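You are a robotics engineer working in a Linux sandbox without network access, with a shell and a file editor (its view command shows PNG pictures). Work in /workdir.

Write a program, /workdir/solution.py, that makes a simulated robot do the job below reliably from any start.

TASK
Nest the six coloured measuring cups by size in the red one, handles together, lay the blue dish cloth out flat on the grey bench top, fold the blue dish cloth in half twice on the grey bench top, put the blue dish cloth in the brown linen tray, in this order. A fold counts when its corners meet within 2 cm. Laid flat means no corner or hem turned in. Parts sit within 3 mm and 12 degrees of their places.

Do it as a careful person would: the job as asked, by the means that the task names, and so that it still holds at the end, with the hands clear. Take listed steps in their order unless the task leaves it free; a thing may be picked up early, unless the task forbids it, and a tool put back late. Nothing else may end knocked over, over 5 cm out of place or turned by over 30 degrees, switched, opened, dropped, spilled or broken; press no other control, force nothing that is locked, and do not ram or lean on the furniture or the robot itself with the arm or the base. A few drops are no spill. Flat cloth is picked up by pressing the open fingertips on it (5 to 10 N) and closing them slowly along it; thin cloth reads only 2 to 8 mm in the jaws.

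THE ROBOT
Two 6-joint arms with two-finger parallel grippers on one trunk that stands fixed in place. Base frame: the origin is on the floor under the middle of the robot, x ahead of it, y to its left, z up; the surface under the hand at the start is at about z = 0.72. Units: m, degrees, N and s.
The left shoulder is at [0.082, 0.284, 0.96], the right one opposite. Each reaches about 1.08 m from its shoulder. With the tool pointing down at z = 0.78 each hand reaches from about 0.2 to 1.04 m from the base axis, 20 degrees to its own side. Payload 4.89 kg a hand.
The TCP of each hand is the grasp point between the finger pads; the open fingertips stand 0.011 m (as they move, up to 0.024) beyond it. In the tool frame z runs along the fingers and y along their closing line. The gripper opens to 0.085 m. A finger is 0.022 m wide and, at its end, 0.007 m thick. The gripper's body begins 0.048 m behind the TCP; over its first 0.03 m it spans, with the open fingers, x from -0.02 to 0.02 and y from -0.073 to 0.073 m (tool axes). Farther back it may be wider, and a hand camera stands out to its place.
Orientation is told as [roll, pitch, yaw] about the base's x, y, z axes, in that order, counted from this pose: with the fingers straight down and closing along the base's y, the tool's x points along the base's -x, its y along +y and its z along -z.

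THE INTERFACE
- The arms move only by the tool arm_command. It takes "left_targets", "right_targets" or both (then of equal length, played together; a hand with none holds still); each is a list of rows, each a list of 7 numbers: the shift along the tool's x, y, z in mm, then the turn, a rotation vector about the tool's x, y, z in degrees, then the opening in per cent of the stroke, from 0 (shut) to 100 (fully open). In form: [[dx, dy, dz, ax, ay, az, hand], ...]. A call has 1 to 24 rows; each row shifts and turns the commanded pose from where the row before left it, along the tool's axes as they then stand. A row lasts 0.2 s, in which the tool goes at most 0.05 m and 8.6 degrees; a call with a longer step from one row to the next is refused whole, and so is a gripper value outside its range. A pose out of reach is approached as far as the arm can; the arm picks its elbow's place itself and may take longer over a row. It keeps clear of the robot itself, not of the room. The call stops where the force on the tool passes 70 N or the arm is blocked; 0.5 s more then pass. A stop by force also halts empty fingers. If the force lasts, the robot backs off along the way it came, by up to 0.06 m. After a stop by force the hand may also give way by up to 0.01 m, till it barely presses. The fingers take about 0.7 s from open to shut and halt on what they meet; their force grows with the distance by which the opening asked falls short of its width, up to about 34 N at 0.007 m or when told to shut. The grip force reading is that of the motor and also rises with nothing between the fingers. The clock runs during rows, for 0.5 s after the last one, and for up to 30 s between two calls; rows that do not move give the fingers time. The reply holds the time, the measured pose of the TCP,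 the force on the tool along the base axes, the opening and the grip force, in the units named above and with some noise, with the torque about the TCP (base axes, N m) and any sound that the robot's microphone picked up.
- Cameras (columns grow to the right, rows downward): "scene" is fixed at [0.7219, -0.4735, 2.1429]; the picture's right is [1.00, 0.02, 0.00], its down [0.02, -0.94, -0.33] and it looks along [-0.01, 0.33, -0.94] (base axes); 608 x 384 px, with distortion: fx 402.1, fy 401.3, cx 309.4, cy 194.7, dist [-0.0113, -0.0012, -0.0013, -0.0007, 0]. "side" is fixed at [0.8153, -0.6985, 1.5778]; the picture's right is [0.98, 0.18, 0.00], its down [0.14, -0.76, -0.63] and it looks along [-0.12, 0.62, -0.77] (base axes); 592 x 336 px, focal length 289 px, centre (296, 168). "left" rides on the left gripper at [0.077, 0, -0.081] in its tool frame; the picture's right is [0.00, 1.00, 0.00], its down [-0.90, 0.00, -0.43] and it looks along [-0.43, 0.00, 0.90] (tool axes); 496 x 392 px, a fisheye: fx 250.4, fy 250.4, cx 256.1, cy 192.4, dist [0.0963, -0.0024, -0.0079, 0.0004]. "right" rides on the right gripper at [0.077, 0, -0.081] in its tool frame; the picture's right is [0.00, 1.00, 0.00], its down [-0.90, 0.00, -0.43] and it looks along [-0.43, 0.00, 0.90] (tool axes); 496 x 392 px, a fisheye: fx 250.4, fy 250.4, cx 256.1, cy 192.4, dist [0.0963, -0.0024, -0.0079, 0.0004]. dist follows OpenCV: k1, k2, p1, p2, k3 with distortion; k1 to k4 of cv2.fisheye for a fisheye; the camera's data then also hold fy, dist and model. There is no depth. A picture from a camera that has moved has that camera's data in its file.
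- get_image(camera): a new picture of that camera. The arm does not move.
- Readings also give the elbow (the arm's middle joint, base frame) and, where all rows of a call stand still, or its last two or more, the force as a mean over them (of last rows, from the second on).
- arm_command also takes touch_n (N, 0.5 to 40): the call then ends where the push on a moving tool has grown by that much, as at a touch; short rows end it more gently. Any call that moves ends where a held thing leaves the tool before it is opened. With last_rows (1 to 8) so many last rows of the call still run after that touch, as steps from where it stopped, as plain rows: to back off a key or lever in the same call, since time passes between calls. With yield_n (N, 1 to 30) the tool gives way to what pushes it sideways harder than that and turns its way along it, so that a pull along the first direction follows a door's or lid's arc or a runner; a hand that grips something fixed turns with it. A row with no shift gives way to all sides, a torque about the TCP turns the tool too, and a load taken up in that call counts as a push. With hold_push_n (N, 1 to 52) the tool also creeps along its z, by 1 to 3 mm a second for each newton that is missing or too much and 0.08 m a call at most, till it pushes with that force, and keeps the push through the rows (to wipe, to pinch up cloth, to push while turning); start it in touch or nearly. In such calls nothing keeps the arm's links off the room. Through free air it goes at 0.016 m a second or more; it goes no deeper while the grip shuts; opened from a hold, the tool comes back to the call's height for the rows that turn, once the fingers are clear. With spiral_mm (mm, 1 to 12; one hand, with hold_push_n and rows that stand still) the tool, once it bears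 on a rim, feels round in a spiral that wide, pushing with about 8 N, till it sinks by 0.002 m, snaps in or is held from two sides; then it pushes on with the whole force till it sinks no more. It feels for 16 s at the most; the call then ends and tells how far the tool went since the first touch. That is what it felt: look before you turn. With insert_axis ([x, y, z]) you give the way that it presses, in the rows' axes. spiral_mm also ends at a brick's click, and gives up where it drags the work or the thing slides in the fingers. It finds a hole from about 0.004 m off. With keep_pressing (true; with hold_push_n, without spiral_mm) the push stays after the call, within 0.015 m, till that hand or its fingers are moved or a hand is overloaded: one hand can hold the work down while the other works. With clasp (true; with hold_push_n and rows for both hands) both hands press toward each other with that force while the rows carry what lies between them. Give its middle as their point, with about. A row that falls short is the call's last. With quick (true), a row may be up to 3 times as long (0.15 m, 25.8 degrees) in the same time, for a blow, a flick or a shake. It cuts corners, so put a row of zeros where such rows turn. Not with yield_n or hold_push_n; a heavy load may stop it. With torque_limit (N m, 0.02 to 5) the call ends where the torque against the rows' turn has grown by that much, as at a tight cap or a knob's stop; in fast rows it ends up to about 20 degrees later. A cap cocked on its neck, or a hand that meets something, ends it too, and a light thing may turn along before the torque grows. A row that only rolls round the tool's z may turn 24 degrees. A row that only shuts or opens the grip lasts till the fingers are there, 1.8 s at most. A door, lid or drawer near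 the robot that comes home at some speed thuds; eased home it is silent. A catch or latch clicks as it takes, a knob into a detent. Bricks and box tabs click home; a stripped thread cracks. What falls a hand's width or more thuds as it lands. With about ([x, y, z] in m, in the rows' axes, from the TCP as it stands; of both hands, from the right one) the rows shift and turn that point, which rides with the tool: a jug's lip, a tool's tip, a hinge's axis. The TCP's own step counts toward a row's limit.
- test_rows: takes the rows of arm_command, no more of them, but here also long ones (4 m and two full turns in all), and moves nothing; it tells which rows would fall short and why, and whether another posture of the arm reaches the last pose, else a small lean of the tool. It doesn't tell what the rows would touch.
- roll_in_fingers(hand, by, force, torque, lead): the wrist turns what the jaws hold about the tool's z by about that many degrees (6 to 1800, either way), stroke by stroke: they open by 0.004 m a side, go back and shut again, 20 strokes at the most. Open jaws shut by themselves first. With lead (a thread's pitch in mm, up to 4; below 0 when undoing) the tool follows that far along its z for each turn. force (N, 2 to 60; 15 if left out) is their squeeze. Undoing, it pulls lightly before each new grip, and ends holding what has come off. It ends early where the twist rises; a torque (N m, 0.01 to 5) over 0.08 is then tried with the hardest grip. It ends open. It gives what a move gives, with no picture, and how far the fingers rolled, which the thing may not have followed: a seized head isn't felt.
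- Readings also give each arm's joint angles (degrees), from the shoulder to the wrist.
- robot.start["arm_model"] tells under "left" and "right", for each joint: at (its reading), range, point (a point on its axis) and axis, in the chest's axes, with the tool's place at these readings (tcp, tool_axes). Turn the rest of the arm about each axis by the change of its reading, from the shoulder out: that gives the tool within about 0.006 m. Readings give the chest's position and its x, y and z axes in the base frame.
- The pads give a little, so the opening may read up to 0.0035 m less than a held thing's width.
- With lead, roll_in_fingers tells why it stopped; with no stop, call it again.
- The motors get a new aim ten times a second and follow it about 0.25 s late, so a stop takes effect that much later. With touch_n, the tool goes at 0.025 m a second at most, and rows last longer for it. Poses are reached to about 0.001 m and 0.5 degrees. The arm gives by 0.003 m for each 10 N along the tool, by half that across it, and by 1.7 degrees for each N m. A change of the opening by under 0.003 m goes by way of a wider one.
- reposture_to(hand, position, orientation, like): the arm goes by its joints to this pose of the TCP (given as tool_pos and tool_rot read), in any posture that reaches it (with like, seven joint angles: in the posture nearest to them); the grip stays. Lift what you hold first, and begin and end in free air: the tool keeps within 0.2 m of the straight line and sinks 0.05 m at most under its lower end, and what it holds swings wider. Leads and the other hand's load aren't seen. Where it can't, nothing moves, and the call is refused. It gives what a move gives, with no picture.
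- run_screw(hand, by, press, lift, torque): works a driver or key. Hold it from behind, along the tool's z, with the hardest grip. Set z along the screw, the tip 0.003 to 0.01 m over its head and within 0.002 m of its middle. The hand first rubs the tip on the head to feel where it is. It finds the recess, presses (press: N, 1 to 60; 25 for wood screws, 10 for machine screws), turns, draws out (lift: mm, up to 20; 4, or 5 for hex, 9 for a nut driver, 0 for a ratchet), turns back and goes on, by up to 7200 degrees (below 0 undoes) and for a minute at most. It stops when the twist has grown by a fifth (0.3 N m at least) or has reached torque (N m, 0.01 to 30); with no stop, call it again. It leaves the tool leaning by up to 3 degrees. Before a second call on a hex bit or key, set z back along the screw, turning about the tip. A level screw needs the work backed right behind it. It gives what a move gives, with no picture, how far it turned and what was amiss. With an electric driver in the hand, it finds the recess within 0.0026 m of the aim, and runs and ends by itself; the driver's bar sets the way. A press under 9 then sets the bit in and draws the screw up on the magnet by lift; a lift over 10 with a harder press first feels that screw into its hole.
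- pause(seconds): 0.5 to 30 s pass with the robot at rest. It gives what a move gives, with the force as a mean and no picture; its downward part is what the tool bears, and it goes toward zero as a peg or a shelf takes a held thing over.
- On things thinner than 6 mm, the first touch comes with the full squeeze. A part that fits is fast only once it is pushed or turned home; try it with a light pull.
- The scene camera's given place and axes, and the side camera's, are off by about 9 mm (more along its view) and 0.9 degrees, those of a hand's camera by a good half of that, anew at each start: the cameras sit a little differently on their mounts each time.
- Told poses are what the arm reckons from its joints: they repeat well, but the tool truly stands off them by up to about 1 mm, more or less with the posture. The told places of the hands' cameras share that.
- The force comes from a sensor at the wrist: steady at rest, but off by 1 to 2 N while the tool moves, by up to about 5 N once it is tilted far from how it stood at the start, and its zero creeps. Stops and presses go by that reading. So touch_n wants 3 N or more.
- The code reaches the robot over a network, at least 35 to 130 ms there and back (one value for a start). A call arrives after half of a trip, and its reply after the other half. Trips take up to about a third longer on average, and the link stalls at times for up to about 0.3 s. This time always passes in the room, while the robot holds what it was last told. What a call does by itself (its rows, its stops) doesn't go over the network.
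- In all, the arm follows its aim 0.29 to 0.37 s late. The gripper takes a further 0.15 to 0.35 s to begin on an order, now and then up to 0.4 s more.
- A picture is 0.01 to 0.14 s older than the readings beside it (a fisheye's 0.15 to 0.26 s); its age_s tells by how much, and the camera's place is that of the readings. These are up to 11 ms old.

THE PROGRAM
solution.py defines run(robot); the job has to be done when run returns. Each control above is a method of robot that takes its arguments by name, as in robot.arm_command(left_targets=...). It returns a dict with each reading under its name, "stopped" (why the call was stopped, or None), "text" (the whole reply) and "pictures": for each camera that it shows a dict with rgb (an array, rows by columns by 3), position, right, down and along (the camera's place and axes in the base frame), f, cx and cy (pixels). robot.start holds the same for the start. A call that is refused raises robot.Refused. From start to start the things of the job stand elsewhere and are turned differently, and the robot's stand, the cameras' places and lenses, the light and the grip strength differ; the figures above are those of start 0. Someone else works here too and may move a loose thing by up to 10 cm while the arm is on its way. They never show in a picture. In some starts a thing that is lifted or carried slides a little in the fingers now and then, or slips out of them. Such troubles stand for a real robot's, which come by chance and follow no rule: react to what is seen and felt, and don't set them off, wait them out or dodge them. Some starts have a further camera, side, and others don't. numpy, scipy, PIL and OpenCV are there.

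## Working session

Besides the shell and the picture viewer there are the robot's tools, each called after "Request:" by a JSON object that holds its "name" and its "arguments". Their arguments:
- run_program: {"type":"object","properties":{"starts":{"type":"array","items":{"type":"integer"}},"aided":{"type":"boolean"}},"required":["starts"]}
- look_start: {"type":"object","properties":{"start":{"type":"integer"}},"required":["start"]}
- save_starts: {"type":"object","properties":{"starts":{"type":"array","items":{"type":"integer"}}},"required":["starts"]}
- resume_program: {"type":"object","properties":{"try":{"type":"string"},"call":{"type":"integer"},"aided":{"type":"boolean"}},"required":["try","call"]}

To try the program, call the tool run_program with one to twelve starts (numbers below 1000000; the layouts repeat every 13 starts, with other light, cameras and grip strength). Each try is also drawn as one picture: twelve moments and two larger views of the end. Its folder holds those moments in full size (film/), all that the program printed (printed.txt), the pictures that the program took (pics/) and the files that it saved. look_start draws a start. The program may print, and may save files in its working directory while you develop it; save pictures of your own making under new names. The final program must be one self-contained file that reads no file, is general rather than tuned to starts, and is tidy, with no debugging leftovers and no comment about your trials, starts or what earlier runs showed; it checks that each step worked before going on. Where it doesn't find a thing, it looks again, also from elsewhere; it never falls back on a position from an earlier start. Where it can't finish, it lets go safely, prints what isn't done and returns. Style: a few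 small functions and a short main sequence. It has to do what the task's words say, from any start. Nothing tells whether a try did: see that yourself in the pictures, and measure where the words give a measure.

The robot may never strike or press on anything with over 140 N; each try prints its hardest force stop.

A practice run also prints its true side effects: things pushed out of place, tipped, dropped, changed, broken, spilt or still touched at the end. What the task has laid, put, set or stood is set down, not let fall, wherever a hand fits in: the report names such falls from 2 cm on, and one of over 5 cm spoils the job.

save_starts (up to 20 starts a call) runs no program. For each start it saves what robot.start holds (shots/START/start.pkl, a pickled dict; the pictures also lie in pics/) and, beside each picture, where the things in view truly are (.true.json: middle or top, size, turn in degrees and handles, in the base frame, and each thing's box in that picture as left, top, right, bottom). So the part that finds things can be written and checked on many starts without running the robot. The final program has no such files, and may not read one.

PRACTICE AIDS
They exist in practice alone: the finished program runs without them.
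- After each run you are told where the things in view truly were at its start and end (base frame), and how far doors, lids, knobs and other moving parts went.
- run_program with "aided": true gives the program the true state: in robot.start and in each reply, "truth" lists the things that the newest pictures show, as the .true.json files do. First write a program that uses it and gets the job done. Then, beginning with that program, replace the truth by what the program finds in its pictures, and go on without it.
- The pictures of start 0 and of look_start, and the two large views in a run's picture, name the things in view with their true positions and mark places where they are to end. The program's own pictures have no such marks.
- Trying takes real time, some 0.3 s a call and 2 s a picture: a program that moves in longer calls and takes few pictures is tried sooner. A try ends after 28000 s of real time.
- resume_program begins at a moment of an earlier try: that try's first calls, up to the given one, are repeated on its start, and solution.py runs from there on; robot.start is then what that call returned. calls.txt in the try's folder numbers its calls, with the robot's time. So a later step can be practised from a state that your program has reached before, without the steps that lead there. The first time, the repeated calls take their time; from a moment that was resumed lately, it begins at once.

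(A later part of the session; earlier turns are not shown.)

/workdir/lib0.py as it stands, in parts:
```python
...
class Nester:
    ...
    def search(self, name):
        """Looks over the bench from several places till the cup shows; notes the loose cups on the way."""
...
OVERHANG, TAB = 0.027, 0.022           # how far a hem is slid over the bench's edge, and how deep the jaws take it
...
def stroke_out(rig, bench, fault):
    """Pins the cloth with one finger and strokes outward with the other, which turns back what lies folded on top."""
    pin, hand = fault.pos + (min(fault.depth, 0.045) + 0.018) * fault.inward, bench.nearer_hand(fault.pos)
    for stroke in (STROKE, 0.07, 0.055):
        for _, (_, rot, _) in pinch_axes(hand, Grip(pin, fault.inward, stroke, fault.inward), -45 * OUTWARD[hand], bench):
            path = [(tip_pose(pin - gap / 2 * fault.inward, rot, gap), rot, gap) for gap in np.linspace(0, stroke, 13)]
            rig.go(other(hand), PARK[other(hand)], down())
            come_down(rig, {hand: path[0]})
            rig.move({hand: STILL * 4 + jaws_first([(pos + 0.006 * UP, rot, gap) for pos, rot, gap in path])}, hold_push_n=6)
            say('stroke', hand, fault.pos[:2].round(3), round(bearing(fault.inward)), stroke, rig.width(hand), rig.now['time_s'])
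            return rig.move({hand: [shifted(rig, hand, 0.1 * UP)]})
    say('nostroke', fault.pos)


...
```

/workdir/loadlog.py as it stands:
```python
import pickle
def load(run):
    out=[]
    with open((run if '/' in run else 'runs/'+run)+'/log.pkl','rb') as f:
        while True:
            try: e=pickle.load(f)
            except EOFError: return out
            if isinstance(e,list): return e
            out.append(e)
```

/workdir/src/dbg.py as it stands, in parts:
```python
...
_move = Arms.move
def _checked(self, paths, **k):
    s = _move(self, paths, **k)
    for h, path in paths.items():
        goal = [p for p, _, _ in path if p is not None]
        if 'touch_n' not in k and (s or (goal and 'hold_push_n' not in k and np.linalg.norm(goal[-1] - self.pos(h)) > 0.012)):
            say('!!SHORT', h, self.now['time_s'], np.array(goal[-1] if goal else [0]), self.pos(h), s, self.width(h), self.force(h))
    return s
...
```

Request:
{"name": "run_program", "arguments": {"starts": [200,201,202,203,204,205,206,207,208,209,210,211], "aided": true}}

```text
start 200: the program ran to its end; ended at 862 s after 359 calls; force stops 0; side effects: none; picture: runs/046_start200/film.png
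truly, at the start (base frame, m): orange nesting cup middle [0.862, 0.414, 0.76], turned 3.0 degrees; yellow nesting cup middle [0.605, 0.402, 0.76], turned -27.0 degrees; green nesting cup middle [0.915, 0.224, 0.76], turned -33.0 degrees; blue nesting cup middle [0.723, 0.336, 0.76], turned -90.0 degrees; purple nesting cup middle [0.615, 0.231, 0.76], turned 102.0 degrees; blue dish cloth middle [0.709, -0.074, 0.743], its own corners [[0.656, -0.065, 0.721], [0.662, -0.158, 0.721], [0.694, -0.155, 0.721], [0.805, 0.047, 0.721]], 23% lying open; grey bench top top [0.889, -0.04, 0.72], turned -90.0 degrees; linen tray top [0.832, -0.434, 0.725], turned -128.0 degrees; drying board middle [0.744, 0.295, 0.726], turned -90.0 degrees; door lever middle [0.439, 0.772, 1.021], turned to -0.0 degrees (shut 0.0, open 40.0); red nesting cup middle [0.775, 0.245, 0.76], turned 90.0 degrees
truly, at the end (base frame, m): orange nesting cup middle [0.774, 0.246, 0.764], turned 91.0 degrees; yellow nesting cup middle [0.774, 0.248, 0.768], turned 90.0 degrees; green nesting cup middle [0.775, 0.25, 0.772], turned 91.0 degrees; blue nesting cup middle [0.771, 0.251, 0.776], turned 94.0 degrees; purple nesting cup middle [0.774, 0.255, 0.78], turned 90.0 degrees; blue dish cloth middle [0.686, 0.003, 0.721], its own corners [[0.518, -0.162, 0.709], [0.534, 0.158, 0.732], [0.857, 0.168, 0.721], [0.836, -0.149, 0.721]], 98% lying open; grey bench top top [0.889, -0.04, 0.72], turned -90.0 degrees; linen tray top [0.832, -0.434, 0.725], turned -128.0 degrees; red nesting cup middle [0.775, 0.245, 0.76], turned 90.0 degrees; drying board middle [0.744, 0.295, 0.726], turned -90.0 degrees; brown linen tray middle [0.832, -0.434, 0.735], turned -128.0 degrees
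truly, parts that move: door lever turns from 0 (shut) to 40 (open) degrees: -0 at the start, -0 to -0 on the way, -0 at the end
CRASH

start 201: the program ran to its end; ended at 508 s after 241 calls; force stops 0; side effects: none; picture: runs/046_start201/film.png
truly, at the start (base frame, m): orange nesting cup middle [0.682, 0.491, 0.76], turned 75.0 degrees; yellow nesting cup middle [0.459, 0.408, 0.76], turned -128.0 degrees; green nesting cup middle [0.78, 0.254, 0.76], turned 40.0 degrees; blue nesting cup middle [0.573, 0.386, 0.76], turned -90.0 degrees; purple nesting cup middle [0.506, 0.228, 0.76], turned -131.0 degrees; blue dish cloth middle [0.64, -0.016, 0.744], its own corners [[0.579, -0.019, 0.721], [0.61, -0.12, 0.721], [0.645, -0.099, 0.721], [0.682, 0.144, 0.725]], 22% lying open; grey bench top top [0.739, 0.01, 0.72], turned -90.0 degrees; linen tray top [0.591, -0.346, 0.725], turned -65.0 degrees; red nesting cup middle [0.625, 0.295, 0.76], turned 90.0 degrees; drying board middle [0.594, 0.345, 0.726], turned -90.0 degrees; brown linen tray middle [0.591, -0.346, 0.735], turned -65.0 degrees
truly, at the end (base frame, m): orange nesting cup middle [0.626, 0.298, 0.764], turned 90.0 degrees; yellow nesting cup middle [0.625, 0.3, 0.768], turned 91.0 degrees; green nesting cup middle [0.626, 0.303, 0.772], turned 90.0 degrees; blue nesting cup middle [0.626, 0.303, 0.776], turned 90.0 degrees; purple nesting cup middle [0.626, 0.307, 0.78], turned 90.0 degrees; blue dish cloth middle [0.599, -0.334, 0.73], its own corners [[0.641, -0.238, 0.733], [0.626, -0.224, 0.731], [0.63, -0.225, 0.729], [0.629, -0.223, 0.726]], 26% lying open; grey bench top top [0.739, 0.01, 0.72], turned -90.0 degrees; linen tray top [0.591, -0.346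, 0.725], turned -65.0 degrees; brown linen tray middle [0.591, -0.346, 0.735], turned -65.0 degrees; drying board middle [0.594, 0.345, 0.726], turned -90.0 degrees; red nesting cup middle [0.625, 0.295, 0.76], turned 90.0 degrees
truly, parts that move: door lever turns from 0 (shut) to 40 (open) degrees: -0 at the start, -0 to -0 on the way, -0 at the end

start 202: the program ran to its end; ended at 362 s after 197 calls; force stops 0; side effects: none; picture: runs/046_start202/film.png
truly, at the start (base frame, m): orange nesting cup middle [0.677, 0.392, 0.76], turned -90.0 degrees; yellow nesting cup middle [0.452, 0.46, 0.76], turned 100.0 degrees; green nesting cup middle [0.812, 0.194, 0.738], turned -33.0 degrees; blue nesting cup middle [0.573, 0.387, 0.76], turned -90.0 degrees; purple nesting cup middle [0.515, 0.234, 0.748], turned 96.0 degrees; blue dish cloth middle [0.659, -0.074, 0.746], its own corners [[0.61, -0.08, 0.721], [0.637, -0.179, 0.721], [0.691, -0.15, 0.721], [0.715, 0.045, 0.721]], 20% lying open; grey bench top top [0.739, 0.01, 0.72], turned -90.0 degrees; linen tray top [0.712, -0.358, 0.725], turned -104.0 degrees; red nesting cup middle [0.625, 0.296, 0.76], turned 90.0 degrees; drying board middle [0.594, 0.345, 0.726], turned -90.0 degrees; brown linen tray middle [0.712, -0.358, 0.735], turned -104.0 degrees
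truly, at the end (base frame, m): orange nesting cup middle [0.625, 0.297, 0.764], turned 90.0 degrees; yellow nesting cup middle [0.625, 0.299, 0.768], turned 90.0 degrees; green nesting cup middle [0.625, 0.302, 0.772], turned 90.0 degrees; blue nesting cup middle [0.626, 0.303, 0.776], turned 89.0 degrees; purple nesting cup middle [0.626, 0.305, 0.78], turned 89.0 degrees; blue dish cloth middle [0.537, 0.005, 0.722], its own corners [[0.375, -0.081, 0.716], [0.378, -0.081, 0.719], [0.704, -0.069, 0.726], [0.707, -0.067, 0.721]], 50% lying open; grey bench top top [0.739, 0.01, 0.72], turned -90.0 degrees; linen tray top [0.712, -0.358, 0.725], turned -104.0 degrees; red nesting cup middle [0.625, 0.296, 0.76], turned 90.0 degrees; drying board middle [0.594, 0.345, 0.726], turned -90.0 degrees; brown linen tray middle [0.712, -0.358, 0.735], turned -104.0 degrees
truly, parts that move: door lever turns from 0 (shut) to 40 (open) degrees: -0 at the start, -0 to -0 on the way, -0 at the end
CRASH

start 203: the program ran to its end; ended at 919 s after 397 calls; force stops 0; side effects: none; picture: runs/046_start203/film.png
truly, at the start (base frame, m): orange nesting cup middle [0.727, 0.342, 0.76], turned -90.0 degrees; yellow nesting cup middle [0.509, 0.376, 0.76], turned -108.0 degrees; green nesting cup middle [0.874, 0.315, 0.748], turned -17.0 degrees; blue nesting cup middle [0.623, 0.336, 0.76], turned -90.0 degrees; purple nesting cup middle [0.552, 0.186, 0.76], turned 148.0 degrees; blue dish cloth middle [0.712, -0.09, 0.744], its own corners [[0.659, -0.12, 0.721], [0.708, -0.211, 0.721], [0.734, -0.145, 0.721], [0.715, 0.06, 0.721]], 23% lying open; grey bench top top [0.789, -0.04, 0.72], turned -90.0 degrees; linen tray top [0.728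, -0.39, 0.725], turned -75.0 degrees; brown linen tray middle [0.728, -0.39, 0.735], turned -75.0 degrees; red nesting cup middle [0.675, 0.245, 0.76], turned 90.0 degrees; drying board middle [0.644, 0.295, 0.726], turned -90.0 degrees
truly, at the end (base frame, m): orange nesting cup middle [0.676, 0.247, 0.764], turned 89.0 degrees; yellow nesting cup middle [0.676, 0.248, 0.768], turned 90.0 degrees; green nesting cup middle [0.676, 0.251, 0.772], turned 90.0 degrees; blue nesting cup middle [0.678, 0.252, 0.776], turned 90.0 degrees; purple nesting cup middle [0.677, 0.255, 0.78], turned 90.0 degrees; blue dish cloth middle [0.736, -0.039, 0.725], its own corners [[0.814, 0.105, 0.754], [0.581, 0.117, 0.726], [0.591, -0.089, 0.723], [0.828, -0.191, 0.731]], 68% lying open; grey bench top top [0.789, -0.04, 0.72], turned -90.0 degrees; linen tray top [0.728, -0.39, 0.725], turned -75.0 degrees; drying board middle [0.644, 0.295, 0.726], turned -90.0 degrees; red nesting cup middle [0.675, 0.245, 0.76], turned 90.0 degrees; brown linen tray middle [0.728, -0.39, 0.735], turned -75.0 degrees
truly, parts that move: door lever turns from 0 (shut) to 40 (open) degrees: -0 at the start, -0 to -0 on the way, -0 at the end
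Once more, since the far corners don't show.
Once more, since the folded cloth is out of shape.
Stopped, since time. Not done: lay the cloth out flat, fold it twice, put it in the tray.

start 204: the program ran to its end; ended at 246 s after 133 calls; force stops 0; side effects: none; picture: runs/046_start204/film.png
truly, at the start (base frame, m): orange nesting cup middle [0.761, 0.472, 0.75], turned 44.0 degrees; yellow nesting cup middle [0.505, 0.433, 0.76], turned 84.0 degrees; green nesting cup middle [0.873, 0.241, 0.748], turned 22.0 degrees; blue nesting cup middle [0.623, 0.336, 0.76], turned -90.0 degrees; purple nesting cup middle [0.53, 0.255, 0.76], turned 104.0 degrees; blue dish cloth middle [0.726, -0.073, 0.745], its own corners [[0.673, -0.088, 0.721], [0.732, -0.165, 0.721], [0.756, -0.129, 0.721], [0.743, 0.065, 0.721]], 21% lying open; grey bench top top [0.789, -0.04, 0.72], turned -90.0 degrees; linen tray top [0.648, -0.357, 0.725], turned -79.0 degrees; red nesting cup middle [0.675, 0.245, 0.76], turned 90.0 degrees; drying board middle [0.644, 0.295, 0.726], turned -90.0 degrees; brown linen tray middle [0.648, -0.357, 0.735], turned -79.0 degrees
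truly, at the end (base frame, m): orange nesting cup middle [0.675, 0.247, 0.764], turned 90.0 degrees; yellow nesting cup middle [0.675, 0.248, 0.768], turned 90.0 degrees; green nesting cup middle [0.675, 0.251, 0.772], turned 90.0 degrees; blue nesting cup middle [0.675, 0.253, 0.776], turned 89.0 degrees; purple nesting cup middle [0.675, 0.256, 0.78], turned 90.0 degrees; blue dish cloth middle [0.652, -0.027, 0.721], its own corners [[0.816, 0.146, 0.721], [0.802, -0.17, 0.739], [0.487, -0.198, 0.721], [0.483, 0.138, 0.721]], 100% lying open; grey bench top top [0.789, -0.04, 0.72], turned -90.0 degrees; linen tray top [0.648, -0.357, 0.725], turned -79.0 degrees; red nesting cup middle [0.675, 0.245, 0.76], turned 90.0 degrees; drying board middle [0.644, 0.295, 0.726], turned -90.0 degrees; brown linen tray middle [0.648, -0.357, 0.735], turned -79.0 degrees
CRASH

start 205: the program ran to its end; ended at 872 s after 399 calls; force stops 0; side effects: none; picture: runs/046_start205/film.png
truly, at the start (base frame, m): orange nesting cup middle [0.85, 0.412, 0.76], turned 28.0 degrees; yellow nesting cup middle [0.583, 0.335, 0.76], turned 100.0 degrees; green nesting cup middle [0.971, 0.198, 0.745], turned 11.0 degrees; blue nesting cup middle [0.723, 0.336, 0.76], turned -90.0 degrees; purple nesting cup middle [0.683, 0.182, 0.76], turned -98.0 degrees; blue dish cloth middle [0.744, -0.044, 0.744], its own corners [[0.686, -0.055, 0.721], [0.726, -0.14, 0.721], [0.78, -0.11, 0.721], [0.755, 0.093, 0.731]], 20% lying open; grey bench top top [0.889, -0.04, 0.72], turned -90.0 degrees; linen tray top [0.796, -0.427, 0.725], turned -70.0 degrees; red nesting cup middle [0.775, 0.245, 0.76], turned 90.0 degrees; drying board middle [0.744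, 0.295, 0.726], turned -90.0 degrees
truly, at the end (base frame, m): orange nesting cup middle [0.776, 0.247, 0.764], turned 90.0 degrees; yellow nesting cup middle [0.776, 0.249, 0.768], turned 90.0 degrees; green nesting cup middle [0.776, 0.25, 0.772], turned 90.0 degrees; blue nesting cup middle [0.776, 0.252, 0.776], turned 90.0 degrees; purple nesting cup middle [0.776, 0.256, 0.78], turned 91.0 degrees; blue dish cloth middle [0.738, -0.048, 0.721], its own corners [[0.56, 0.106, 0.721], [0.594, -0.228, 0.722], [0.862, -0.206, 0.723], [0.844, 0.113, 0.738]], 91% lying open; grey bench top top [0.889, -0.04, 0.72], turned -90.0 degrees; linen tray top [0.796, -0.427, 0.725], turned -70.0 degrees; red nesting cup middle [0.775, 0.245, 0.76], turned 90.0 degrees; drying board middle [0.744, 0.295, 0.726], turned -90.0 degrees; brown linen tray middle [0.796, -0.427, 0.735], turned -70.0 degrees
truly, parts that move: door lever turns from 0 (shut) to 40 (open) degrees: -0 at the start, -0 to -0 on the way, -0 at the end
Once more, since the cloth can't be brought over the bench's edge.
CRASH

start 206: the program ran to its end; ended at 937 s after 436 calls; force stops 0; side effects: none; picture: runs/046_start206/film.png
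truly, at the start (base frame, m): orange nesting cup middle [0.85, 0.443, 0.756], turned -9.0 degrees; yellow nesting cup middle [0.588, 0.375, 0.76], turned 86.0 degrees; green nesting cup middle [0.863, 0.166, 0.76], turned -91.0 degrees; blue nesting cup middle [0.716, 0.415, 0.76], turned 83.0 degrees; purple nesting cup middle [0.624, 0.184, 0.76], turned -179.0 degrees; blue dish cloth middle [0.716, -0.066, 0.742], its own corners [[0.662, -0.059, 0.721], [0.678, -0.152, 0.721], [0.703, -0.136, 0.722], [0.819, 0.02, 0.721]], 22% lying open; grey bench top top [0.889, -0.04, 0.72], turned -90.0 degrees; linen tray top [0.87, -0.423, 0.725], turned -121.0 degrees; drying board middle [0.744, 0.295, 0.726], turned -90.0 degrees; red nesting cup middle [0.775, 0.245, 0.76], turned 90.0 degrees; door lever middle [0.439, 0.772, 1.021], turned to -0.0 degrees (shut 0.0, open 40.0)
truly, at the end (base frame, m): orange nesting cup middle [0.775, 0.247, 0.764], turned 90.0 degrees; yellow nesting cup middle [0.775, 0.249, 0.768], turned 90.0 degrees; green nesting cup middle [0.776, 0.252, 0.772], turned 89.0 degrees; blue nesting cup middle [0.776, 0.254, 0.776], turned 89.0 degrees; purple nesting cup middle [0.776, 0.257, 0.78], turned 89.0 degrees; blue dish cloth middle [0.762, -0.056, 0.722], its own corners [[0.836, -0.227, 0.721], [0.826, -0.213, 0.723], [0.849, 0.107, 0.727], [0.847, 0.108, 0.721]], 50% lying open; grey bench top top [0.889, -0.04, 0.72], turned -90.0 degrees; linen tray top [0.87, -0.423, 0.725], turned -121.0 degrees; drying board middle [0.744, 0.295, 0.726], turned -90.0 degrees; door lever middle [0.439, 0.772, 1.021], turned to -0.0 degrees (shut 0.0, open 40.0); red nesting cup middle [0.775, 0.245, 0.76], turned 90.0 degrees; brown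 linen tray middle [0.87, -0.423, 0.735], turned -121.0 degrees
truly, parts that move: door lever turns from 0 (shut) to 40 (open) degrees: -0 at the start, -0 to -0 on the way, -0 at the end
Stopped, since time. Not done: fold it twice, put it in the tray.

start 207: the program ran to its end; ended at 709 s after 335 calls; force stops 0; side effects: none; picture: runs/046_start207/film.png
truly, at the start (base frame, m): orange nesting cup middle [0.727, 0.342, 0.76], turned -90.0 degrees; yellow nesting cup middle [0.491, 0.425, 0.76], turned 95.0 degrees; green nesting cup middle [0.876, 0.231, 0.738], turned -14.0 degrees; blue nesting cup middle [0.623, 0.336, 0.76], turned -90.0 degrees; purple nesting cup middle [0.511, 0.265, 0.76], turned 161.0 degrees; blue dish cloth middle [0.609, -0.072, 0.744], its own corners [[0.556, -0.075, 0.721], [0.601, -0.155, 0.721], [0.615, -0.127, 0.721], [0.649, 0.063, 0.721]], 22% lying open; grey bench top top [0.789, -0.04, 0.72], turned -90.0 degrees; linen tray top [0.727, -0.394, 0.725], turned -124.0 degrees; drying board middle [0.644, 0.295, 0.726], turned -90.0 degrees; red nesting cup middle [0.675, 0.245, 0.76], turned 90.0 degrees; brown linen tray middle [0.727, -0.394, 0.735], turned -124.0 degrees
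truly, at the end (base frame, m): orange nesting cup middle [0.676, 0.246, 0.764], turned 89.0 degrees; yellow nesting cup middle [0.676, 0.248, 0.768], turned 90.0 degrees; green nesting cup middle [0.676, 0.248, 0.772], turned 90.0 degrees; blue nesting cup middle [0.676, 0.249, 0.776], turned 90.0 degrees; purple nesting cup middle [0.677, 0.252, 0.78], turned 89.0 degrees; blue dish cloth middle [0.585, -0.036, 0.722], its own corners [[0.754, -0.111, 0.721], [0.423, -0.115, 0.721], [0.428, -0.111, 0.743], [0.743, -0.108, 0.723]], 52% lying open; grey bench top top [0.789, -0.04, 0.72], turned -90.0 degrees; linen tray top [0.727, -0.394, 0.725], turned -124.0 degrees; red nesting cup middle [0.675, 0.245, 0.76], turned 90.0 degrees; drying board middle [0.644, 0.295, 0.726], turned -90.0 degrees; brown linen tray middle [0.727, -0.394, 0.735], turned -124.0 degrees
truly, parts that move: door lever turns from 0 (shut) to 40 (open) degrees: -0 at the start, -0 to -0 on the way, -0 at the end
Once more, since the folded cloth is out of shape.
CRASH

start 208: the program ran to its end; ended at 744 s after 332 calls; force stops 0; side effects: none; picture: runs/046_start208/film.png
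truly, at the start (base frame, m): orange nesting cup middle [0.797, 0.457, 0.748], turned 177.0 degrees; yellow nesting cup middle [0.599, 0.431, 0.758], turned -48.0 degrees; green nesting cup middle [0.904, 0.325, 0.76], turned 19.0 degrees; blue nesting cup middle [0.723, 0.336, 0.76], turned -90.0 degrees; purple nesting cup middle [0.671, 0.255, 0.76], turned 90.0 degrees; blue dish cloth middle [0.705, -0.099, 0.743], its own corners [[0.649, -0.088, 0.721], [0.642, -0.199, 0.721], [0.696, -0.16, 0.721], [0.766, 0.028, 0.721]], 22% lying open; grey bench top top [0.889, -0.04, 0.72], turned -90.0 degrees; linen tray top [0.818, -0.374, 0.725], turned -75.0 degrees; brown linen tray middle [0.818, -0.374, 0.735], turned -75.0 degrees; drying board middle [0.744, 0.295, 0.726], turned -90.0 degrees; red nesting cup middle [0.775, 0.245, 0.76], turned 90.0 degrees
truly, at the end (base frame, m): orange nesting cup middle [0.775, 0.247, 0.764], turned 90.0 degrees; yellow nesting cup middle [0.775, 0.25, 0.768], turned 91.0 degrees; green nesting cup middle [0.776, 0.252, 0.772], turned 90.0 degrees; blue nesting cup middle [0.775, 0.253, 0.776], turned 91.0 degrees; purple nesting cup middle [0.775, 0.257, 0.78], turned 90.0 degrees; blue dish cloth middle [0.686, 0.037, 0.723], its own corners [[0.529, -0.08, 0.67], [0.808, -0.16, 0.721], [0.883, 0.165, 0.721], [0.569, 0.192, 0.733]], 88% lying open; grey bench top top [0.889, -0.04, 0.72], turned -90.0 degrees; linen tray top [0.818, -0.374, 0.725], turned -75.0 degrees; brown linen tray middle [0.818, -0.374, 0.735], turned -75.0 degrees; drying board middle [0.744, 0.295, 0.726], turned -90.0 degrees; red nesting cup middle [0.775, 0.245, 0.76], turned 90.0 degrees
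CRASH

start 209: the program ran to its end; ended at 752 s after 359 calls; force stops 0; side effects: none; picture: runs/046_start209/film.png
truly, at the start (base frame, m): orange nesting cup middle [0.764, 0.463, 0.75], turned 46.0 degrees; yellow nesting cup middle [0.519, 0.34, 0.76], turned -90.0 degrees; green nesting cup middle [0.827, 0.186, 0.76], turned -31.0 degrees; blue nesting cup middle [0.623, 0.336, 0.76], turned -90.0 degrees; purple nesting cup middle [0.571, 0.255, 0.76], turned 90.0 degrees; blue dish cloth middle [0.612, -0.096, 0.741], its own corners [[0.55, -0.092, 0.721], [0.564, -0.186, 0.721], [0.636, -0.17, 0.721], [0.697, 0.012, 0.721]], 22% lying open; grey bench top top [0.789, -0.04, 0.72], turned -90.0 degrees; linen tray top [0.718, -0.419, 0.725], turned -90.0 degrees; red nesting cup middle [0.675, 0.245, 0.76], turned 90.0 degrees; drying board middle [0.644, 0.295, 0.726], turned -90.0 degrees
truly, at the end (base frame, m): orange nesting cup middle [0.675, 0.247, 0.764], turned 90.0 degrees; yellow nesting cup middle [0.674, 0.249, 0.768], turned 90.0 degrees; green nesting cup middle [0.674, 0.252, 0.772], turned 90.0 degrees; blue nesting cup middle [0.675, 0.254, 0.776], turned 90.0 degrees; purple nesting cup middle [0.675, 0.256, 0.78], turned 89.0 degrees; blue dish cloth middle [0.716, -0.435, 0.73], its own corners [[0.786, -0.348, 0.726], [0.795, -0.36, 0.729], [0.791, -0.353, 0.729], [0.791, -0.352, 0.728]], 25% lying open; grey bench top top [0.789, -0.04, 0.72], turned -90.0 degrees; linen tray top [0.718, -0.419, 0.725], turned -90.0 degrees; drying board middle [0.644, 0.295, 0.726], turned -90.0 degrees; brown linen tray middle [0.718, -0.419, 0.735], turned -90.0 degrees; red nesting cup middle [0.675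, 0.245, 0.76], turned 90.0 degrees
Once more, since the cloth can't be brought over the bench's edge.
Once more, since the cloth can't be brought over the bench's edge.

start 210: the program ran to its end; ended at 431 s after 209 calls; force stops 0; side effects: none; picture: runs/046_start210/film.png
truly, at the start (base frame, m): orange nesting cup middle [0.727, 0.442, 0.76], turned -90.0 degrees; yellow nesting cup middle [0.491, 0.374, 0.76], turned -71.0 degrees; green nesting cup middle [0.808, 0.251, 0.748], turned 16.0 degrees; blue nesting cup middle [0.623, 0.436, 0.76], turned -90.0 degrees; purple nesting cup middle [0.522, 0.221, 0.748], turned -130.0 degrees; blue dish cloth middle [0.646, -0.014, 0.74], its own corners [[0.592, -0.044, 0.721], [0.643, -0.118, 0.721], [0.68, -0.081, 0.721], [0.668, 0.14, 0.721]], 23% lying open; grey bench top top [0.789, 0.06, 0.72], turned -90.0 degrees; linen tray top [0.749, -0.273, 0.725], turned -67.0 degrees; red nesting cup middle [0.675, 0.345, 0.76], turned 90.0 degrees; drying board middle [0.644, 0.395, 0.726], turned -90.0 degrees; brown linen tray middle [0.749, -0.273, 0.735], turned -67.0 degrees
truly, at the end (base frame, m): orange nesting cup middle [0.675, 0.346, 0.764], turned 90.0 degrees; yellow nesting cup middle [0.676, 0.348, 0.768], turned 90.0 degrees; green nesting cup middle [0.676, 0.35, 0.772], turned 90.0 degrees; blue nesting cup middle [0.676, 0.352, 0.776], turned 90.0 degrees; purple nesting cup middle [0.676, 0.355, 0.78], turned 90.0 degrees; blue dish cloth middle [0.743, -0.268, 0.73], its own corners [[0.778, -0.161, 0.729], [0.783, -0.171, 0.733], [0.773, -0.159, 0.726], [0.776, -0.159, 0.728]], 26% lying open; grey bench top top [0.789, 0.06, 0.72], turned -90.0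 degrees; linen tray top [0.749, -0.273, 0.725], turned -67.0 degrees; red nesting cup middle [0.675, 0.345, 0.76], turned 90.0 degrees; drying board middle [0.644, 0.395, 0.726], turned -90.0 degrees; brown linen tray middle [0.749, -0.273, 0.735], turned -67.0 degrees

start 211: the program ran to its end; ended at 593 s after 262 calls; force stops 0; side effects: none; picture: runs/046_start211/film.png
truly, at the start (base frame, m): orange nesting cup middle [0.777, 0.392, 0.76], turned -90.0 degrees; yellow nesting cup middle [0.557, 0.446, 0.76], turned 18.0 degrees; green nesting cup middle [0.87, 0.181, 0.748], turned -15.0 degrees; blue nesting cup middle [0.673, 0.386, 0.76], turned -90.0 degrees; purple nesting cup middle [0.605, 0.278, 0.76], turned 2.0 degrees; blue dish cloth middle [0.627, -0.032, 0.74], its own corners [[0.583, -0.053, 0.721], [0.633, -0.136, 0.721], [0.658, -0.094, 0.722], [0.652, 0.131, 0.723]], 24% lying open; grey bench top top [0.839, 0.01, 0.72], turned -90.0 degrees; linen tray top [0.717, -0.298, 0.725], turned -85.0 degrees; drying board middle [0.694, 0.345, 0.726], turned -90.0 degrees; brown linen tray middle [0.717, -0.298, 0.735], turned -85.0 degrees; red nesting cup middle [0.725, 0.295, 0.76], turned 90.0 degrees; door lever middle [0.389, 0.822, 1.021], turned to -0.0 degrees (shut 0.0, open 40.0)
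truly, at the end (base frame, m): orange nesting cup middle [0.725, 0.296, 0.764], turned 90.0 degrees; yellow nesting cup middle [0.726, 0.298, 0.768], turned 90.0 degrees; green nesting cup middle [0.726, 0.299, 0.772], turned 90.0 degrees; blue nesting cup middle [0.726, 0.3, 0.776], turned 90.0 degrees; purple nesting cup middle [0.725, 0.303, 0.78], turned 91.0 degrees; blue dish cloth middle [0.711, -0.297, 0.73], its own corners [[0.778, -0.205, 0.729], [0.784, -0.224, 0.738], [0.777, -0.205, 0.726], [0.779, -0.205, 0.728]], 26% lying open; grey bench top top [0.839, 0.01, 0.72], turned -90.0 degrees; linen tray top [0.717, -0.298, 0.725], turned -85.0 degrees; drying board middle [0.694, 0.345, 0.726], turned -90.0 degrees; red nesting cup middle [0.725, 0.295, 0.76], turned 90.0 degrees; brown linen tray middle [0.717, -0.298, 0.735], turned -85.0 degrees; door lever middle [0.389, 0.822, 1.021], turned to -0.0 degrees (shut 0.0, open 40.0)
truly, parts that move: door lever turns from 0 (shut) to 40 (open) degrees: -0 at the start, -0 to -0 on the way, -0 at the end
```

```bash
cd /workdir && for s in 200 202 204 205 207 208; do echo == $s; grep -A30 CRASH runs/046_start$s/out.txt | tail -8; done
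```

```text
== 200
           ~~~~~~~~^^^^^^^^^^^^^^^^^^^^^^^^^^^^^^^^^^^^^^^^
  File "solution.py", line 1796, in _checked
    s = _move(self, paths, **k)
  File "solution.py", line 139, in move
    return self.move({h: path[done:] or STILL for h, path in paths.items()}, step, spin, **options)
           ~~~~~~~~~^^^^^^^^^^^^^^^^^^^^^^^^^^^^^^^^^^^^^^^^^^^^^^^^^^^^^^^^^^^^^^^^^^^^^^^^^^^^^^^
TypeError: _checked() takes 2 positional arguments but 4 were given

== 202
    ~~~~~~~~^^^^^^^^^^^^^^^^^^^^^^^^^^^^^^^^^^^^^^^^^^^^^^^^^^^^^
  File "solution.py", line 1796, in _checked
    s = _move(self, paths, **k)
  File "solution.py", line 139, in move
    return self.move({h: path[done:] or STILL for h, path in paths.items()}, step, spin, **options)
           ~~~~~~~~~^^^^^^^^^^^^^^^^^^^^^^^^^^^^^^^^^^^^^^^^^^^^^^^^^^^^^^^^^^^^^^^^^^^^^^^^^^^^^^^
TypeError: _checked() takes 2 positional arguments but 4 were given

== 204
    ~~~~~~~~^^^^^^^^^^^^^^^^^^^^^^^^^^^^^^^^^^^^^^^^^^^^^^^^^^
  File "solution.py", line 1796, in _checked
    s = _move(self, paths, **k)
  File "solution.py", line 139, in move
    return self.move({h: path[done:] or STILL for h, path in paths.items()}, step, spin, **options)
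           ~~~~~~~~~^^^^^^^^^^^^^^^^^^^^^^^^^^^^^^^^^^^^^^^^^^^^^^^^^^^^^^^^^^^^^^^^^^^^^^^^^^^^^^^
TypeError: _checked() takes 2 positional arguments but 4 were given

== 205
           ~~~~~~~~^^^^^^^^^^^^^^^^^^^^^^^^^^^^^^^^^^^^^^^^
  File "solution.py", line 1796, in _checked
    s = _move(self, paths, **k)
  File "solution.py", line 139, in move
    return self.move({h: path[done:] or STILL for h, path in paths.items()}, step, spin, **options)
           ~~~~~~~~~^^^^^^^^^^^^^^^^^^^^^^^^^^^^^^^^^^^^^^^^^^^^^^^^^^^^^^^^^^^^^^^^^^^^^^^^^^^^^^^
TypeError: _checked() takes 2 positional arguments but 4 were given

== 207
    ~~~~~~~~^^^^^^^^^^^^^^^^^^^^^^^^^^^^^^^^^^^^^^^^^^^^^^^^^^^^^
  File "solution.py", line 1796, in _checked
    s = _move(self, paths, **k)
  File "solution.py", line 139, in move
    return self.move({h: path[done:] or STILL for h, path in paths.items()}, step, spin, **options)
           ~~~~~~~~~^^^^^^^^^^^^^^^^^^^^^^^^^^^^^^^^^^^^^^^^^^^^^^^^^^^^^^^^^^^^^^^^^^^^^^^^^^^^^^^
TypeError: _checked() takes 2 positional arguments but 4 were given

== 208
           ~~~~~~~~^^^^^^^^^^^^^^^^^^^^^^^^^^^^^^^^^^^^^^^^
  File "solution.py", line 1796, in _checked
    s = _move(self, paths, **k)
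  File "solution.py", line 139, in move
    return self.move({h: path[done:] or STILL for h, path in paths.items()}, step, spin, **options)
           ~~~~~~~~~^^^^^^^^^^^^^^^^^^^^^^^^^^^^^^^^^^^^^^^^^^^^^^^^^^^^^^^^^^^^^^^^^^^^^^^^^^^^^^^
TypeError: _checked() takes 2 positional arguments but 4 were given
```

```bash
cd /workdir && sed -i 's/def _checked(self, paths, \*\*k):/def _checked(self, paths, *a, **k):/; s/s = _move(self, paths, \*\*k)/s = _move(self, paths, *a, **k)/' src/dbg.py
for s in 200 202 204 205 207 208; do echo == $s; grep -A30 CRASH runs/046_start$s/out.txt | grep ', in ' | sed 's/.*, in //' | tr '\n' ' '; echo; done
cat > st.sh <<'E'
#!/bin/bash
# st.sh rundirs: compact story of a try
for d in "$@"; do echo "== $d"; awk '/^NESTED/{on=1} on' $d/out.txt | grep -v '^ \|^pinch\|^taut\|^TAB\|^CN\|^Type\|^$' | python -c "
import sys,re
out=[]
for l in sys.stdin:
    l=l.rstrip(); w=l.split()
    if w[0]=='SEE':
        if w[3]=='box': continue
        m=re.search(r'facing (-?\d)',l)
        out.append('%s%s:%d%s'%(w[3][0],w[1],float(w[7])*100,{'0':'C','1':'H'}.get(m[1],'') if m else ''))
    elif w[0]=='CLOSE': out.append('[%s t%d %s]'%(w[1],float(w[2]),' '.join(w[-5:])))
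    elif w[0]=='stroke': out.append('s')
    elif w[0]=='nostroke': out.append('NOs')
    elif w[0]=='FLIPPED': out.append('FLIP')
    elif w[0]=='PH':
        if w[2] in('fold1','fold2','staged','tray'): out.append('%s%s=%s'%(w[2],w[1],l.split('|')[-1].split()[0]))
    elif w[0]=='BOX': continue
    elif w[0]=='FLAT': out.append('\n  FLAT'+l[4:l.index('err')])
    elif w[0]=='!!SHORT': out.append('!!(%s %s)'%(w[1],w[2]))
    else: out.append(l[:70]+'\n ')
print(' '.join(out))
"; done
E
chmod +x st.sh; ./st.sh runs/046_start*
```

```text
== 200
run run do_job lay_flat touch_up stroke_out _checked move 
== 202
run run do_job fold_twice slide_folded slide _checked move 
== 204
run run do_job lay_flat open_further spread_open _checked move 
== 205
run run do_job lay_flat touch_up stroke_out _checked move 
== 207
run run do_job fold_twice slide_folded slide _checked move 
== 208
run run do_job lay_flat touch_up stroke_out _checked move 
== runs/046_start200
NESTED 156.1
  p0:19H p1:37H p2:53H p3:57H p4:67H p5:72C p6:82H p7:70C p8:91C o9:95 o10:95 [#37 t505 w0:2 b17:20 b4:0 w16:25 2] s s o11:94 [#42 t547 w2:3 b18:19 b4:0 w14:24 2] FLIP o12:87 o13:95 [#49 t618 w16:22 b2:3 b15:23 w0:1 2] s s o14:96 o15:96 [#55 t670 w16:19 b3:2 b15:23 w0:0 2] FLIP o16:89 o17:95 [#62 t737 w0:2 b18:19 b4:1 w17:25 2] s s o18:95 [#67 t776 w0:2 b18:19 b4:1 w14:23 2] FLIP o19:88 o20:96 [#74 t844 w15:21 b3:2 b12:23 w0:2 1] s CRASH Traceback (most recent call last):
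 
== runs/046_start201
NESTED 179.3
  p0:18H p1:58H p2:75C p3:91C o4:95 [#33 t325 w2:4 w1:1 b0:2 b3:2 0] 
  FLAT [336, 334, 335, 331] 0.727  fold1#47=4 fold2#55=8 staged#57=9 tray#61=21 INTRAY [-0.0089, 0.0129, -0.004] 1.6603
 
== runs/046_start202
NESTED 174.9
  p0:16H p1:48H p2:84C o3:95 [#37 t288 w0:0 w0:1 b3:1 b10:8 0] 
  FLAT [330, 331, 337, 329] 0.73  fold1#51=7 CRASH Traceback (most recent call last):
 
== runs/046_start203
NESTED 171.4
  p0:19H p1:64H p2:80C o3:95 [#31 t289 b2:0 w1:1 w9:6 b0:1 0] 
  FLAT [332, 328, 326, 335] 0.734  fold1#45=66 SPOILT the far corners don't show 410.9
  p5:47H p6:84C o7:96 [#57 t501 b2:0 w1:0 w4:4 b1:1 0] 
  FLAT [334, 336, 333, 335] 0.73  fold1#71=65 fold2#79=138 staged#81=138 SPOILT the folded cloth is out of shape 681.5
  p12:19 FETCH right [0.655, -0.3705, 0.721] True
  p13:33H p14:34H p15:34H p16:29H p17:39H
== runs/046_start204
NESTED 145.8
  p0:16H p1:53H p2:80C CRASH Traceback (most recent call last):
 
== runs/046_start205
NESTED 171.0
  p0:16H p1:44H p2:83C o3:82 [#32 t278 b21:20 w2:1 -40:80 b2:34 16] s s s s s s NOs s NOs s s s s s s s o4:85 o5:85 [#38 t460 b8:5 w2:0 -40:83 b2:32 14] FLIP o6:91 o7:96 [#45 t528 b1:0 w3:4 w0:1 b7:5 0] 
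  FLAT [335, 335, 335, 330] 0.728  SPOILT the cloth can't be brought over the bench's edge 592.0
  p8:87C o9:96 o10:96 [#60 t655 b1:0 w2:3 w0:1 b18:23 1] s o11:96 [#65 t686 b1:1 w2:3 w0:1 b18:25 1] FLIP o12:92 o13:96 [#72 t754 b16:16 w3:3 w0:0 b1:0 1] s o14:96 o15:96 [#78 t793 b15:14 w2:3 w0:0 b0:0 1] FLIP o16:83 o17:86 [#85 t860 b1:0 w2:1 w0:30 b0:24 10] s CRASH Traceback (most recent call last):
 
== runs/046_start206
NESTED 162.0
  p0:17H p1:36H p2:38C p3:89H o4:87 [#32 t308 b5:5 b3:3 w1:26 w16:5 7] s s NOs s s s s o5:91 [#38 t388 b6:4 b3:3 w1:38 w0:4 4] NOs s NOs s o6:92 [#44 t429 b6:5 b3:1 w0:32 w1:4 2] s s o7:94 [#50 t475 b5:5 b4:2 w23:35 w2:3 1] s o8:92 [#56 t507 b6:5 b3:4 w18:27 w11:3 5] FLIP o9:93 o10:95 [#63 t578 w1:0 w17:20 b1:7 b7:3 1] s o11:95 o12:95 [#69 t621 w2:1 w15:15 b2:4 b5:3 1] FLIP o13:89 o14:95 [#76 t689 b4:3 b2:3 w16:26 w1:2 1] s o15:96 [#81 t719 b5:2 b2:2 w16:26 w0:3 1] FLIP o16:94 o17:95 [#88 t788 w2:0 w17:19 b0:3 b5:2 1] s o18:96 o19:96 [#94 t829 w2:0 w15:14 b1:4 b4:1 1] p20:95C o21:94 [#100 t873 w3:0 w12:13 b1:1 b4:1 0] 
  FLAT [336, 318, 330, 334] 0.732  fold1#114=17
== runs/046_start207
NESTED 176.3
  p0:19H p1:48H p2:84C o3:96 [#33 t287 b17:23 w2:1 w0:2 b1:3 1] s o4:95 o5:96 [#39 t327 b8:9 w3:1 w0:3 b1:3 0] 
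  FLAT [328, 333, 336, 330] 0.734  fold1#53=12 fold2#60=18 SPOILT the folded cloth is out of shape 455.3
  p9:19H p10:51H p11:86C o12:95 [#68 t577 b5:6 w3:2 w3:5 b12:32 2] s s o13:96 [#73 t618 b5:11 w3:3 w3:5 b1:3 0] 
  FLAT [332, 336, 329, 328] 0.733  fold1#89=19 CRASH Traceback (most recent call last):
 
== runs/046_start208
NESTED 160.3
  p0:17H p1:41H p2:77C o3:93 [#29 t285 w0:1 w1:3 b1:1 b17:19 1] s o4:94 [#34 t311 w0:1 w0:2 b2:2 b17:20 1] FLIP o5:89 o6:95 [#41 t379 b17:18 b2:0 w1:0 w1:0 1] s p7:67C p8:86C o9:85 [#51 t480 -50:22 b0:16 w0:1 w3:3 13] s s s s s s s s s s s s s p10:58C p11:92C o12:90 [#61 t702 b7:7 b2:16 w0:2 w1:2 4] s s s s CRASH Traceback (most recent call last):
 
== runs/046_start209
NESTED 171.0
  p0:18H p1:50H p2:80C o3:94 [#32 t285 b5:2 w1:3 w0:10 b1:2 0] 
  FLAT [331, 328, 333, 334] 0.732  SPOILT the cloth can't be brought over the bench's edge 349.9
  p4:85C o5:96 [#46 t398 b5:2 w0:3 w0:2 b2:0 0] 
  FLAT [334, 335, 334, 336] 0.727  SPOILT the cloth can't be brought over the bench's edge 462.4
  p6:86C o7:93 [#60 t514 b5:2 w0:2 w5:13 b5:3 2] s s o8:96 [#65 t556 b5:1 w0:3 w0:3 b3:2 0] 
  FLAT [335, 335, 336, 334] 0.727  fold1#81=18 fold2#88=9 staged#90=12 tray#94=15 INTRAY [0.0227, -0.0018, -0.004] -0.7538
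 
== runs/046_start210
NESTED 171.8
  p0:20H p1:47C o2:94 [#28 t259 b1:0 b0:1 w1:6 w0:2 0] 
  FLAT [337, 330, 330, 331] 0.729  fold1#42=3 fold2#49=12 staged#51=12 tray#55=17 INTRAY [-0.0067, -0.0013, -0.004] 3.3665
 
== runs/046_start211
NESTED 169.8
  p0:21H p1:36H p2:37H p3:66H p4:66H p5:79C o6:96 [#35 t406 b2:4 b1:2 w3:2 w6:3 0] 
  FLAT [335, 333, 331, 327] 0.729  fold1#49=3 fold2#57=13 staged#59=13 tray#63=24 INTRAY [-0.004, -0.0093, -0.004] 0.2308
 
```

```bash
cd /workdir && for s in 201 209 210 211; do echo == $s; grep '^PH\|^TAB' runs/046_start$s/out.txt | tail -9; done
```

```text
== 201
TAB #51 shut  L3 s  22 off   0 side  14 z  31 | L4 s  26 off   2 side  11 z  36 | [2.4, 2.8]
PH #52 bit2    157    0   3 |  159    0   1 | -157    0  31 | -158    1  36 | 319 [2.4, 2.8] 0.756 431.8
PH #54 laid2     5   -2   3 |    7   -2   1 |   -6    2  30 |   -4    3  31 | 32 [2.8, 2.8] 0.751 441.2
PH #55 fold2    -2   -1   3 |    0   -2   1 |   -2    2   8 |    3    2   5 | 8 [40.4, 40.0] 0.736 450.5
PH #57 staged   -2   -1   3 |    0   -2   1 |   -2    2   9 |    3    2   5 | 9 [40.4, 85.2] 0.732 466.6
TAB #58 shut  [7.6]
PH #59 taken     0   -1   3 |    1   -2   1 |   -6    3   7 |    4    1   5 | 10 [40.4, 7.6] 0.76 480.6
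PH #60 towed     3    0  10 |    6    0   6 |  -14   -4  13 |    5    4  11 | 21 [40.4, 6.8] 0.762 495.5
PH #61 tray      3    0   9 |    5    0   6 |  -14   -4  13 |    5    4  11 | 21 [40.4, 40.4] 0.753 503.5
== 209
TAB #84 shut  L3 s  27 off   1 side  11 z  37 | L4 s  27 off   2 side  12 z  37 | [3.0, 2.7]
PH #85 bit2    157   -1   1 |  161    6   1 | -160   -1  37 | -159   -2  37 | 323 [3.0, 2.7] 0.76 666.2
PH #87 laid2     4   -1   2 |    7    5   1 |   -5   -1  35 |   -5   -2  32 | 37 [3.0, 2.7] 0.755 675.5
PH #88 fold2    -2   -1   1 |    2    5   1 |   -2   -2   5 |    2   -2   2 | 9 [40.3, 39.9] 0.744 684.7
PH #90 staged   -1   -1   1 |    3    5   1 |   -4   -4   5 |    2   -2   2 | 12 [40.3, 85.1] 0.733 701.2
TAB #91 shut  [9.1]
PH #92 taken     1    0   2 |    5    6   1 |   -7   -4   5 |    1   -1   3 | 16 [40.3, 9.1] 0.759 715.0
PH #93 towed     1    0   8 |    5    4   6 |   -7   -4   9 |    0   -1   9 | 15 [40.3, 8.4] 0.762 739.0
PH #94 tray      1    0   8 |    5    5   6 |   -7   -4   9 |    0    0   9 | 15 [40.3, 39.9] 0.751 747.0
== 210
TAB #45 shut  L3 s  17 off   1 side  17 z  27 | L4 s  17 off   2 side  18 z  27 | [3.2, 2.7]
PH #46 bit2    155    2   3 |  154    4   1 | -155   -2  27 | -154   -3  27 | 311 [3.2, 2.7] 0.755 353.1
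PH #48 laid2     8   -1   3 |    7    1   1 |   -6    0  26 |   -7   -1  23 | 28 [3.2, 2.7] 0.753 362.3
PH #49 fold2     4    0   3 |    3    2   1 |   -3   -1  11 |   -2   -1   4 | 12 [40.5, 39.7] 0.738 371.3
PH #51 staged    3    1   3 |    2    2   1 |   -4   -2  11 |   -2   -2   4 | 12 [40.5, 85.3] 0.738 386.8
TAB #52 shut  [10.5]
PH #53 taken     4   -1   3 |    2    1   1 |   -6    0  14 |   -1   -2   4 | 16 [40.5, 10.5] 0.754 400.2
PH #54 towed     4    0   8 |    5    3   6 |  -10   -2  13 |    1   -1   9 | 18 [40.5, 9.7] 0.76 419.0
PH #55 tray      4    0   8 |    5    3   6 |  -10   -2  13 |    1   -1   9 | 17 [40.5, 39.7] 0.747 426.8
== 211
TAB #53 shut  L3 s  19 off   1 side  10 z  30 | L4 s  22 off   2 side  11 z  33 | [2.9, 2.9]
PH #54 bit2    160   -3   2 |  157   -1   1 | -158    2  30 | -158    1  33 | 320 [2.9, 2.9] 0.753 510.5
PH #56 laid2     7   -3   3 |    4   -1   1 |   -6    2  30 |   -5    0  29 | 31 [2.9, 2.9] 0.75 519.9
PH #57 fold2     2   -1   3 |   -1    2   1 |   -4    0  13 |    5    0   4 | 13 [40.0, 40.0] 0.736 529.4
PH #59 staged    2   -1   3 |   -1    1   1 |   -4   -1  13 |    5    0   4 | 13 [40.0, 85.2] 0.736 545.5
TAB #60 shut  [11.5]
PH #61 taken     3   -1   3 |    0    1   1 |   -8   -1  14 |    5   -1   4 | 16 [40.0, 11.5] 0.755 559.7
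PH #62 towed     5    0   8 |    5    2   6 |  -15   -3  18 |    5    1   9 | 24 [40.0, 11.2] 0.759 579.8
PH #63 tray      5    0   8 |    5    2   6 |  -15   -3  18 |    5    1   9 | 24 [40.0, 40.0] 0.751 587.9
```

```bash
cd /workdir && cat row.py zoom.py closeups.py tops.py
```

```text
"""row.py SCALE run idx... : logged pictures side by side -> view/a.png"""
import sys,pickle,cv2,numpy as np
from sheet import sheet
from loadlog import load
L=load(sys.argv[2]); ims=[];labs=[]
for i in map(int,sys.argv[3:]):
    tag,cam,r=L[i]; im=r['pictures'][cam]['rgb'][:,:,::-1].astype(np.float32)
    if cam=='side': im=cv2.resize(im[20:270,90:406],(496,392),interpolation=cv2.INTER_CUBIC)
    ims.append(np.clip(im*min(2,235/np.percentile(im,99)),0,255).astype(np.uint8)); labs.append(f'#{i} {tag} {cam}')
s=float(sys.argv[1]); sheet(ims,'view/a.png',min(len(ims),int(1950/(496*s))),s,labs)
"""zoom.py OUT COLS SCALE run:idx[:x,y,reach] ... rectified pictures of logged views"""
import sys,pickle
from lib0 import *
from sheet import sheet
from loadlog import load
def logged(run,idx):
    tag,cam,r=load(run)[idx]
    v=View(r['pictures'][cam])
    if 'mount' in r:
        ro=r[cam+'_tool_rot']; v.pos,v.axes=mounted(np.array(r[cam+'_tool_pos']),down(ro[2],ro[1],ro[0]),r['mount'][0])
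    return v,r
if __name__=='__main__':
    ims=[];labs=[]
    for a in sys.argv[4:]:
        p=a.split(':'); v,r=logged(p[0],int(p[1]))
        c=[t for t in r.get('truth',[]) if t['name']=='blue dish cloth']
        x,y,R=map(float,p[2].split(',')) if len(p)>2 else (*c[0]['centre'][:2],0.21)
        g=np.stack(np.meshgrid(np.arange(x-R,x+R,R/210),np.arange(y-R,y+R,R/210),indexing='ij'),-1)
        im=v.sample(np.dstack([g,np.full(g.shape[:2],0.721)]))[:,:,::-1].copy()
        for k in (c[0]['own_corners'] if c else []): cv2.circle(im,(int((k[1]-y+R)*210/R),int((k[0]-x+R)*210/R)),3,(0,0,255),1)
        ims.append(im);labs.append(a)
    sheet(ims,sys.argv[1],int(sys.argv[2]),float(sys.argv[3]),labs)
"""closeups.py OUT run:first[,first..] : the four close looks that start at that log index, round the nearest true corner"""
import sys
from lib0 import *
from loadlog import load
from zoom import logged
rows=[]
for a in sys.argv[2:]:
    run,idx=a.split(':'); L=load('runs/'+run)
    for i0 in map(int,idx.split(',')):
        row=[]
        for i in range(i0,i0+4):
            tag,cam,r=L[i]; v=View(r['pictures'][cam]); ro=r[cam+'_tool_rot']; v.pos,v.axes=mounted(np.array(r[cam+'_tool_pos']),down(ro[2],ro[1],ro[0]),r['mount'][0])
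            c=next(t for e in L[i::-1] for t in e[2].get('truth',[]) if t['name']=='blue dish cloth'); oc=np.array(c['own_corners'])
            aim=v.pos+down(ro[2],ro[1],ro[0])@SIGHT*0.25
            k=oc[np.linalg.norm(oc-aim,axis=1).argmin()]; m=k+0.015*unit(level(oc.mean(0)-k))
            g=np.stack(np.mgrid[-115:115,-115:115],-1)*0.0005
            im=v.sample(np.concatenate([m[:2]+g,np.full((230,230,1),0.721)],-1))[:,:,::-1].astype(np.float32); im=np.clip(im*230/np.percentile(im,97),0,255).astype(np.uint8)
            cv2.circle(im,tuple(int(x) for x in (k-m)[1::-1]*2000+115),2,(0,0,255),-1); cv2.putText(im,'%s:%d z%d'%(run[-3:],i,(k[2]-0.72)*1000),(1,10),0,0.4,(0,0,0),1)
            row.append(np.pad(im,((0,1),(0,1),(0,0))))
        rows.append(np.pad(np.hstack(row),((0,0),(0,6),(0,0))))
while len(rows)%2: rows.append(rows[0]*0)
cv2.imwrite(sys.argv[1],np.vstack([np.hstack(rows[i:i+2]) for i in range(0,len(rows),2)]))
import sys,glob,cv2,numpy as np
# tops.py OUT SCALE pattern rundirs : one row per run
out,scale,pat=sys.argv[1],float(sys.argv[2]),sys.argv[3]
rows=[]
for d in sys.argv[4:]:
    fs=sorted(f for p in pat.split(',') for f in glob.glob(d+'/top_*_'+p+'.png')); r=[]
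    for f in fs:
        im=cv2.resize(cv2.imread(f),(int(281*scale),)*2,interpolation=cv2.INTER_AREA)
        cv2.putText(im,d.split('start')[-1]+' '+f.split('top_')[-1][:-4],(2,12),0,0.42,(0,0,255),1); r.append(im)
    if r: rows.append(np.hstack(r))
W=1900; lines=[]
for r in rows:
    for k in range(0,r.shape[1],W//r.shape[0]*r.shape[0]):
        part=r[:,k:k+W//r.shape[0]*r.shape[0]]
        if lines and lines[-1].shape[1]+part.shape[1]+8<=W and k==0: lines[-1]=np.hstack([lines[-1],np.full((part.shape[0],8,3),255,np.uint8),part])
        else: lines.append(part)
w=max(l.shape[1] for l in lines)
cv2.imwrite(out,np.vstack([np.pad(l,((0,2),(0,w-l.shape[1]),(0,0))) for l in lines]))
```

```bash
cd /workdir && python closeups.py view/a.png 046_start200:37,42,49,55 046_start205:60,65,72,78 046_start206:63,76 046_start208:29,41
```

```text
(no output)
```

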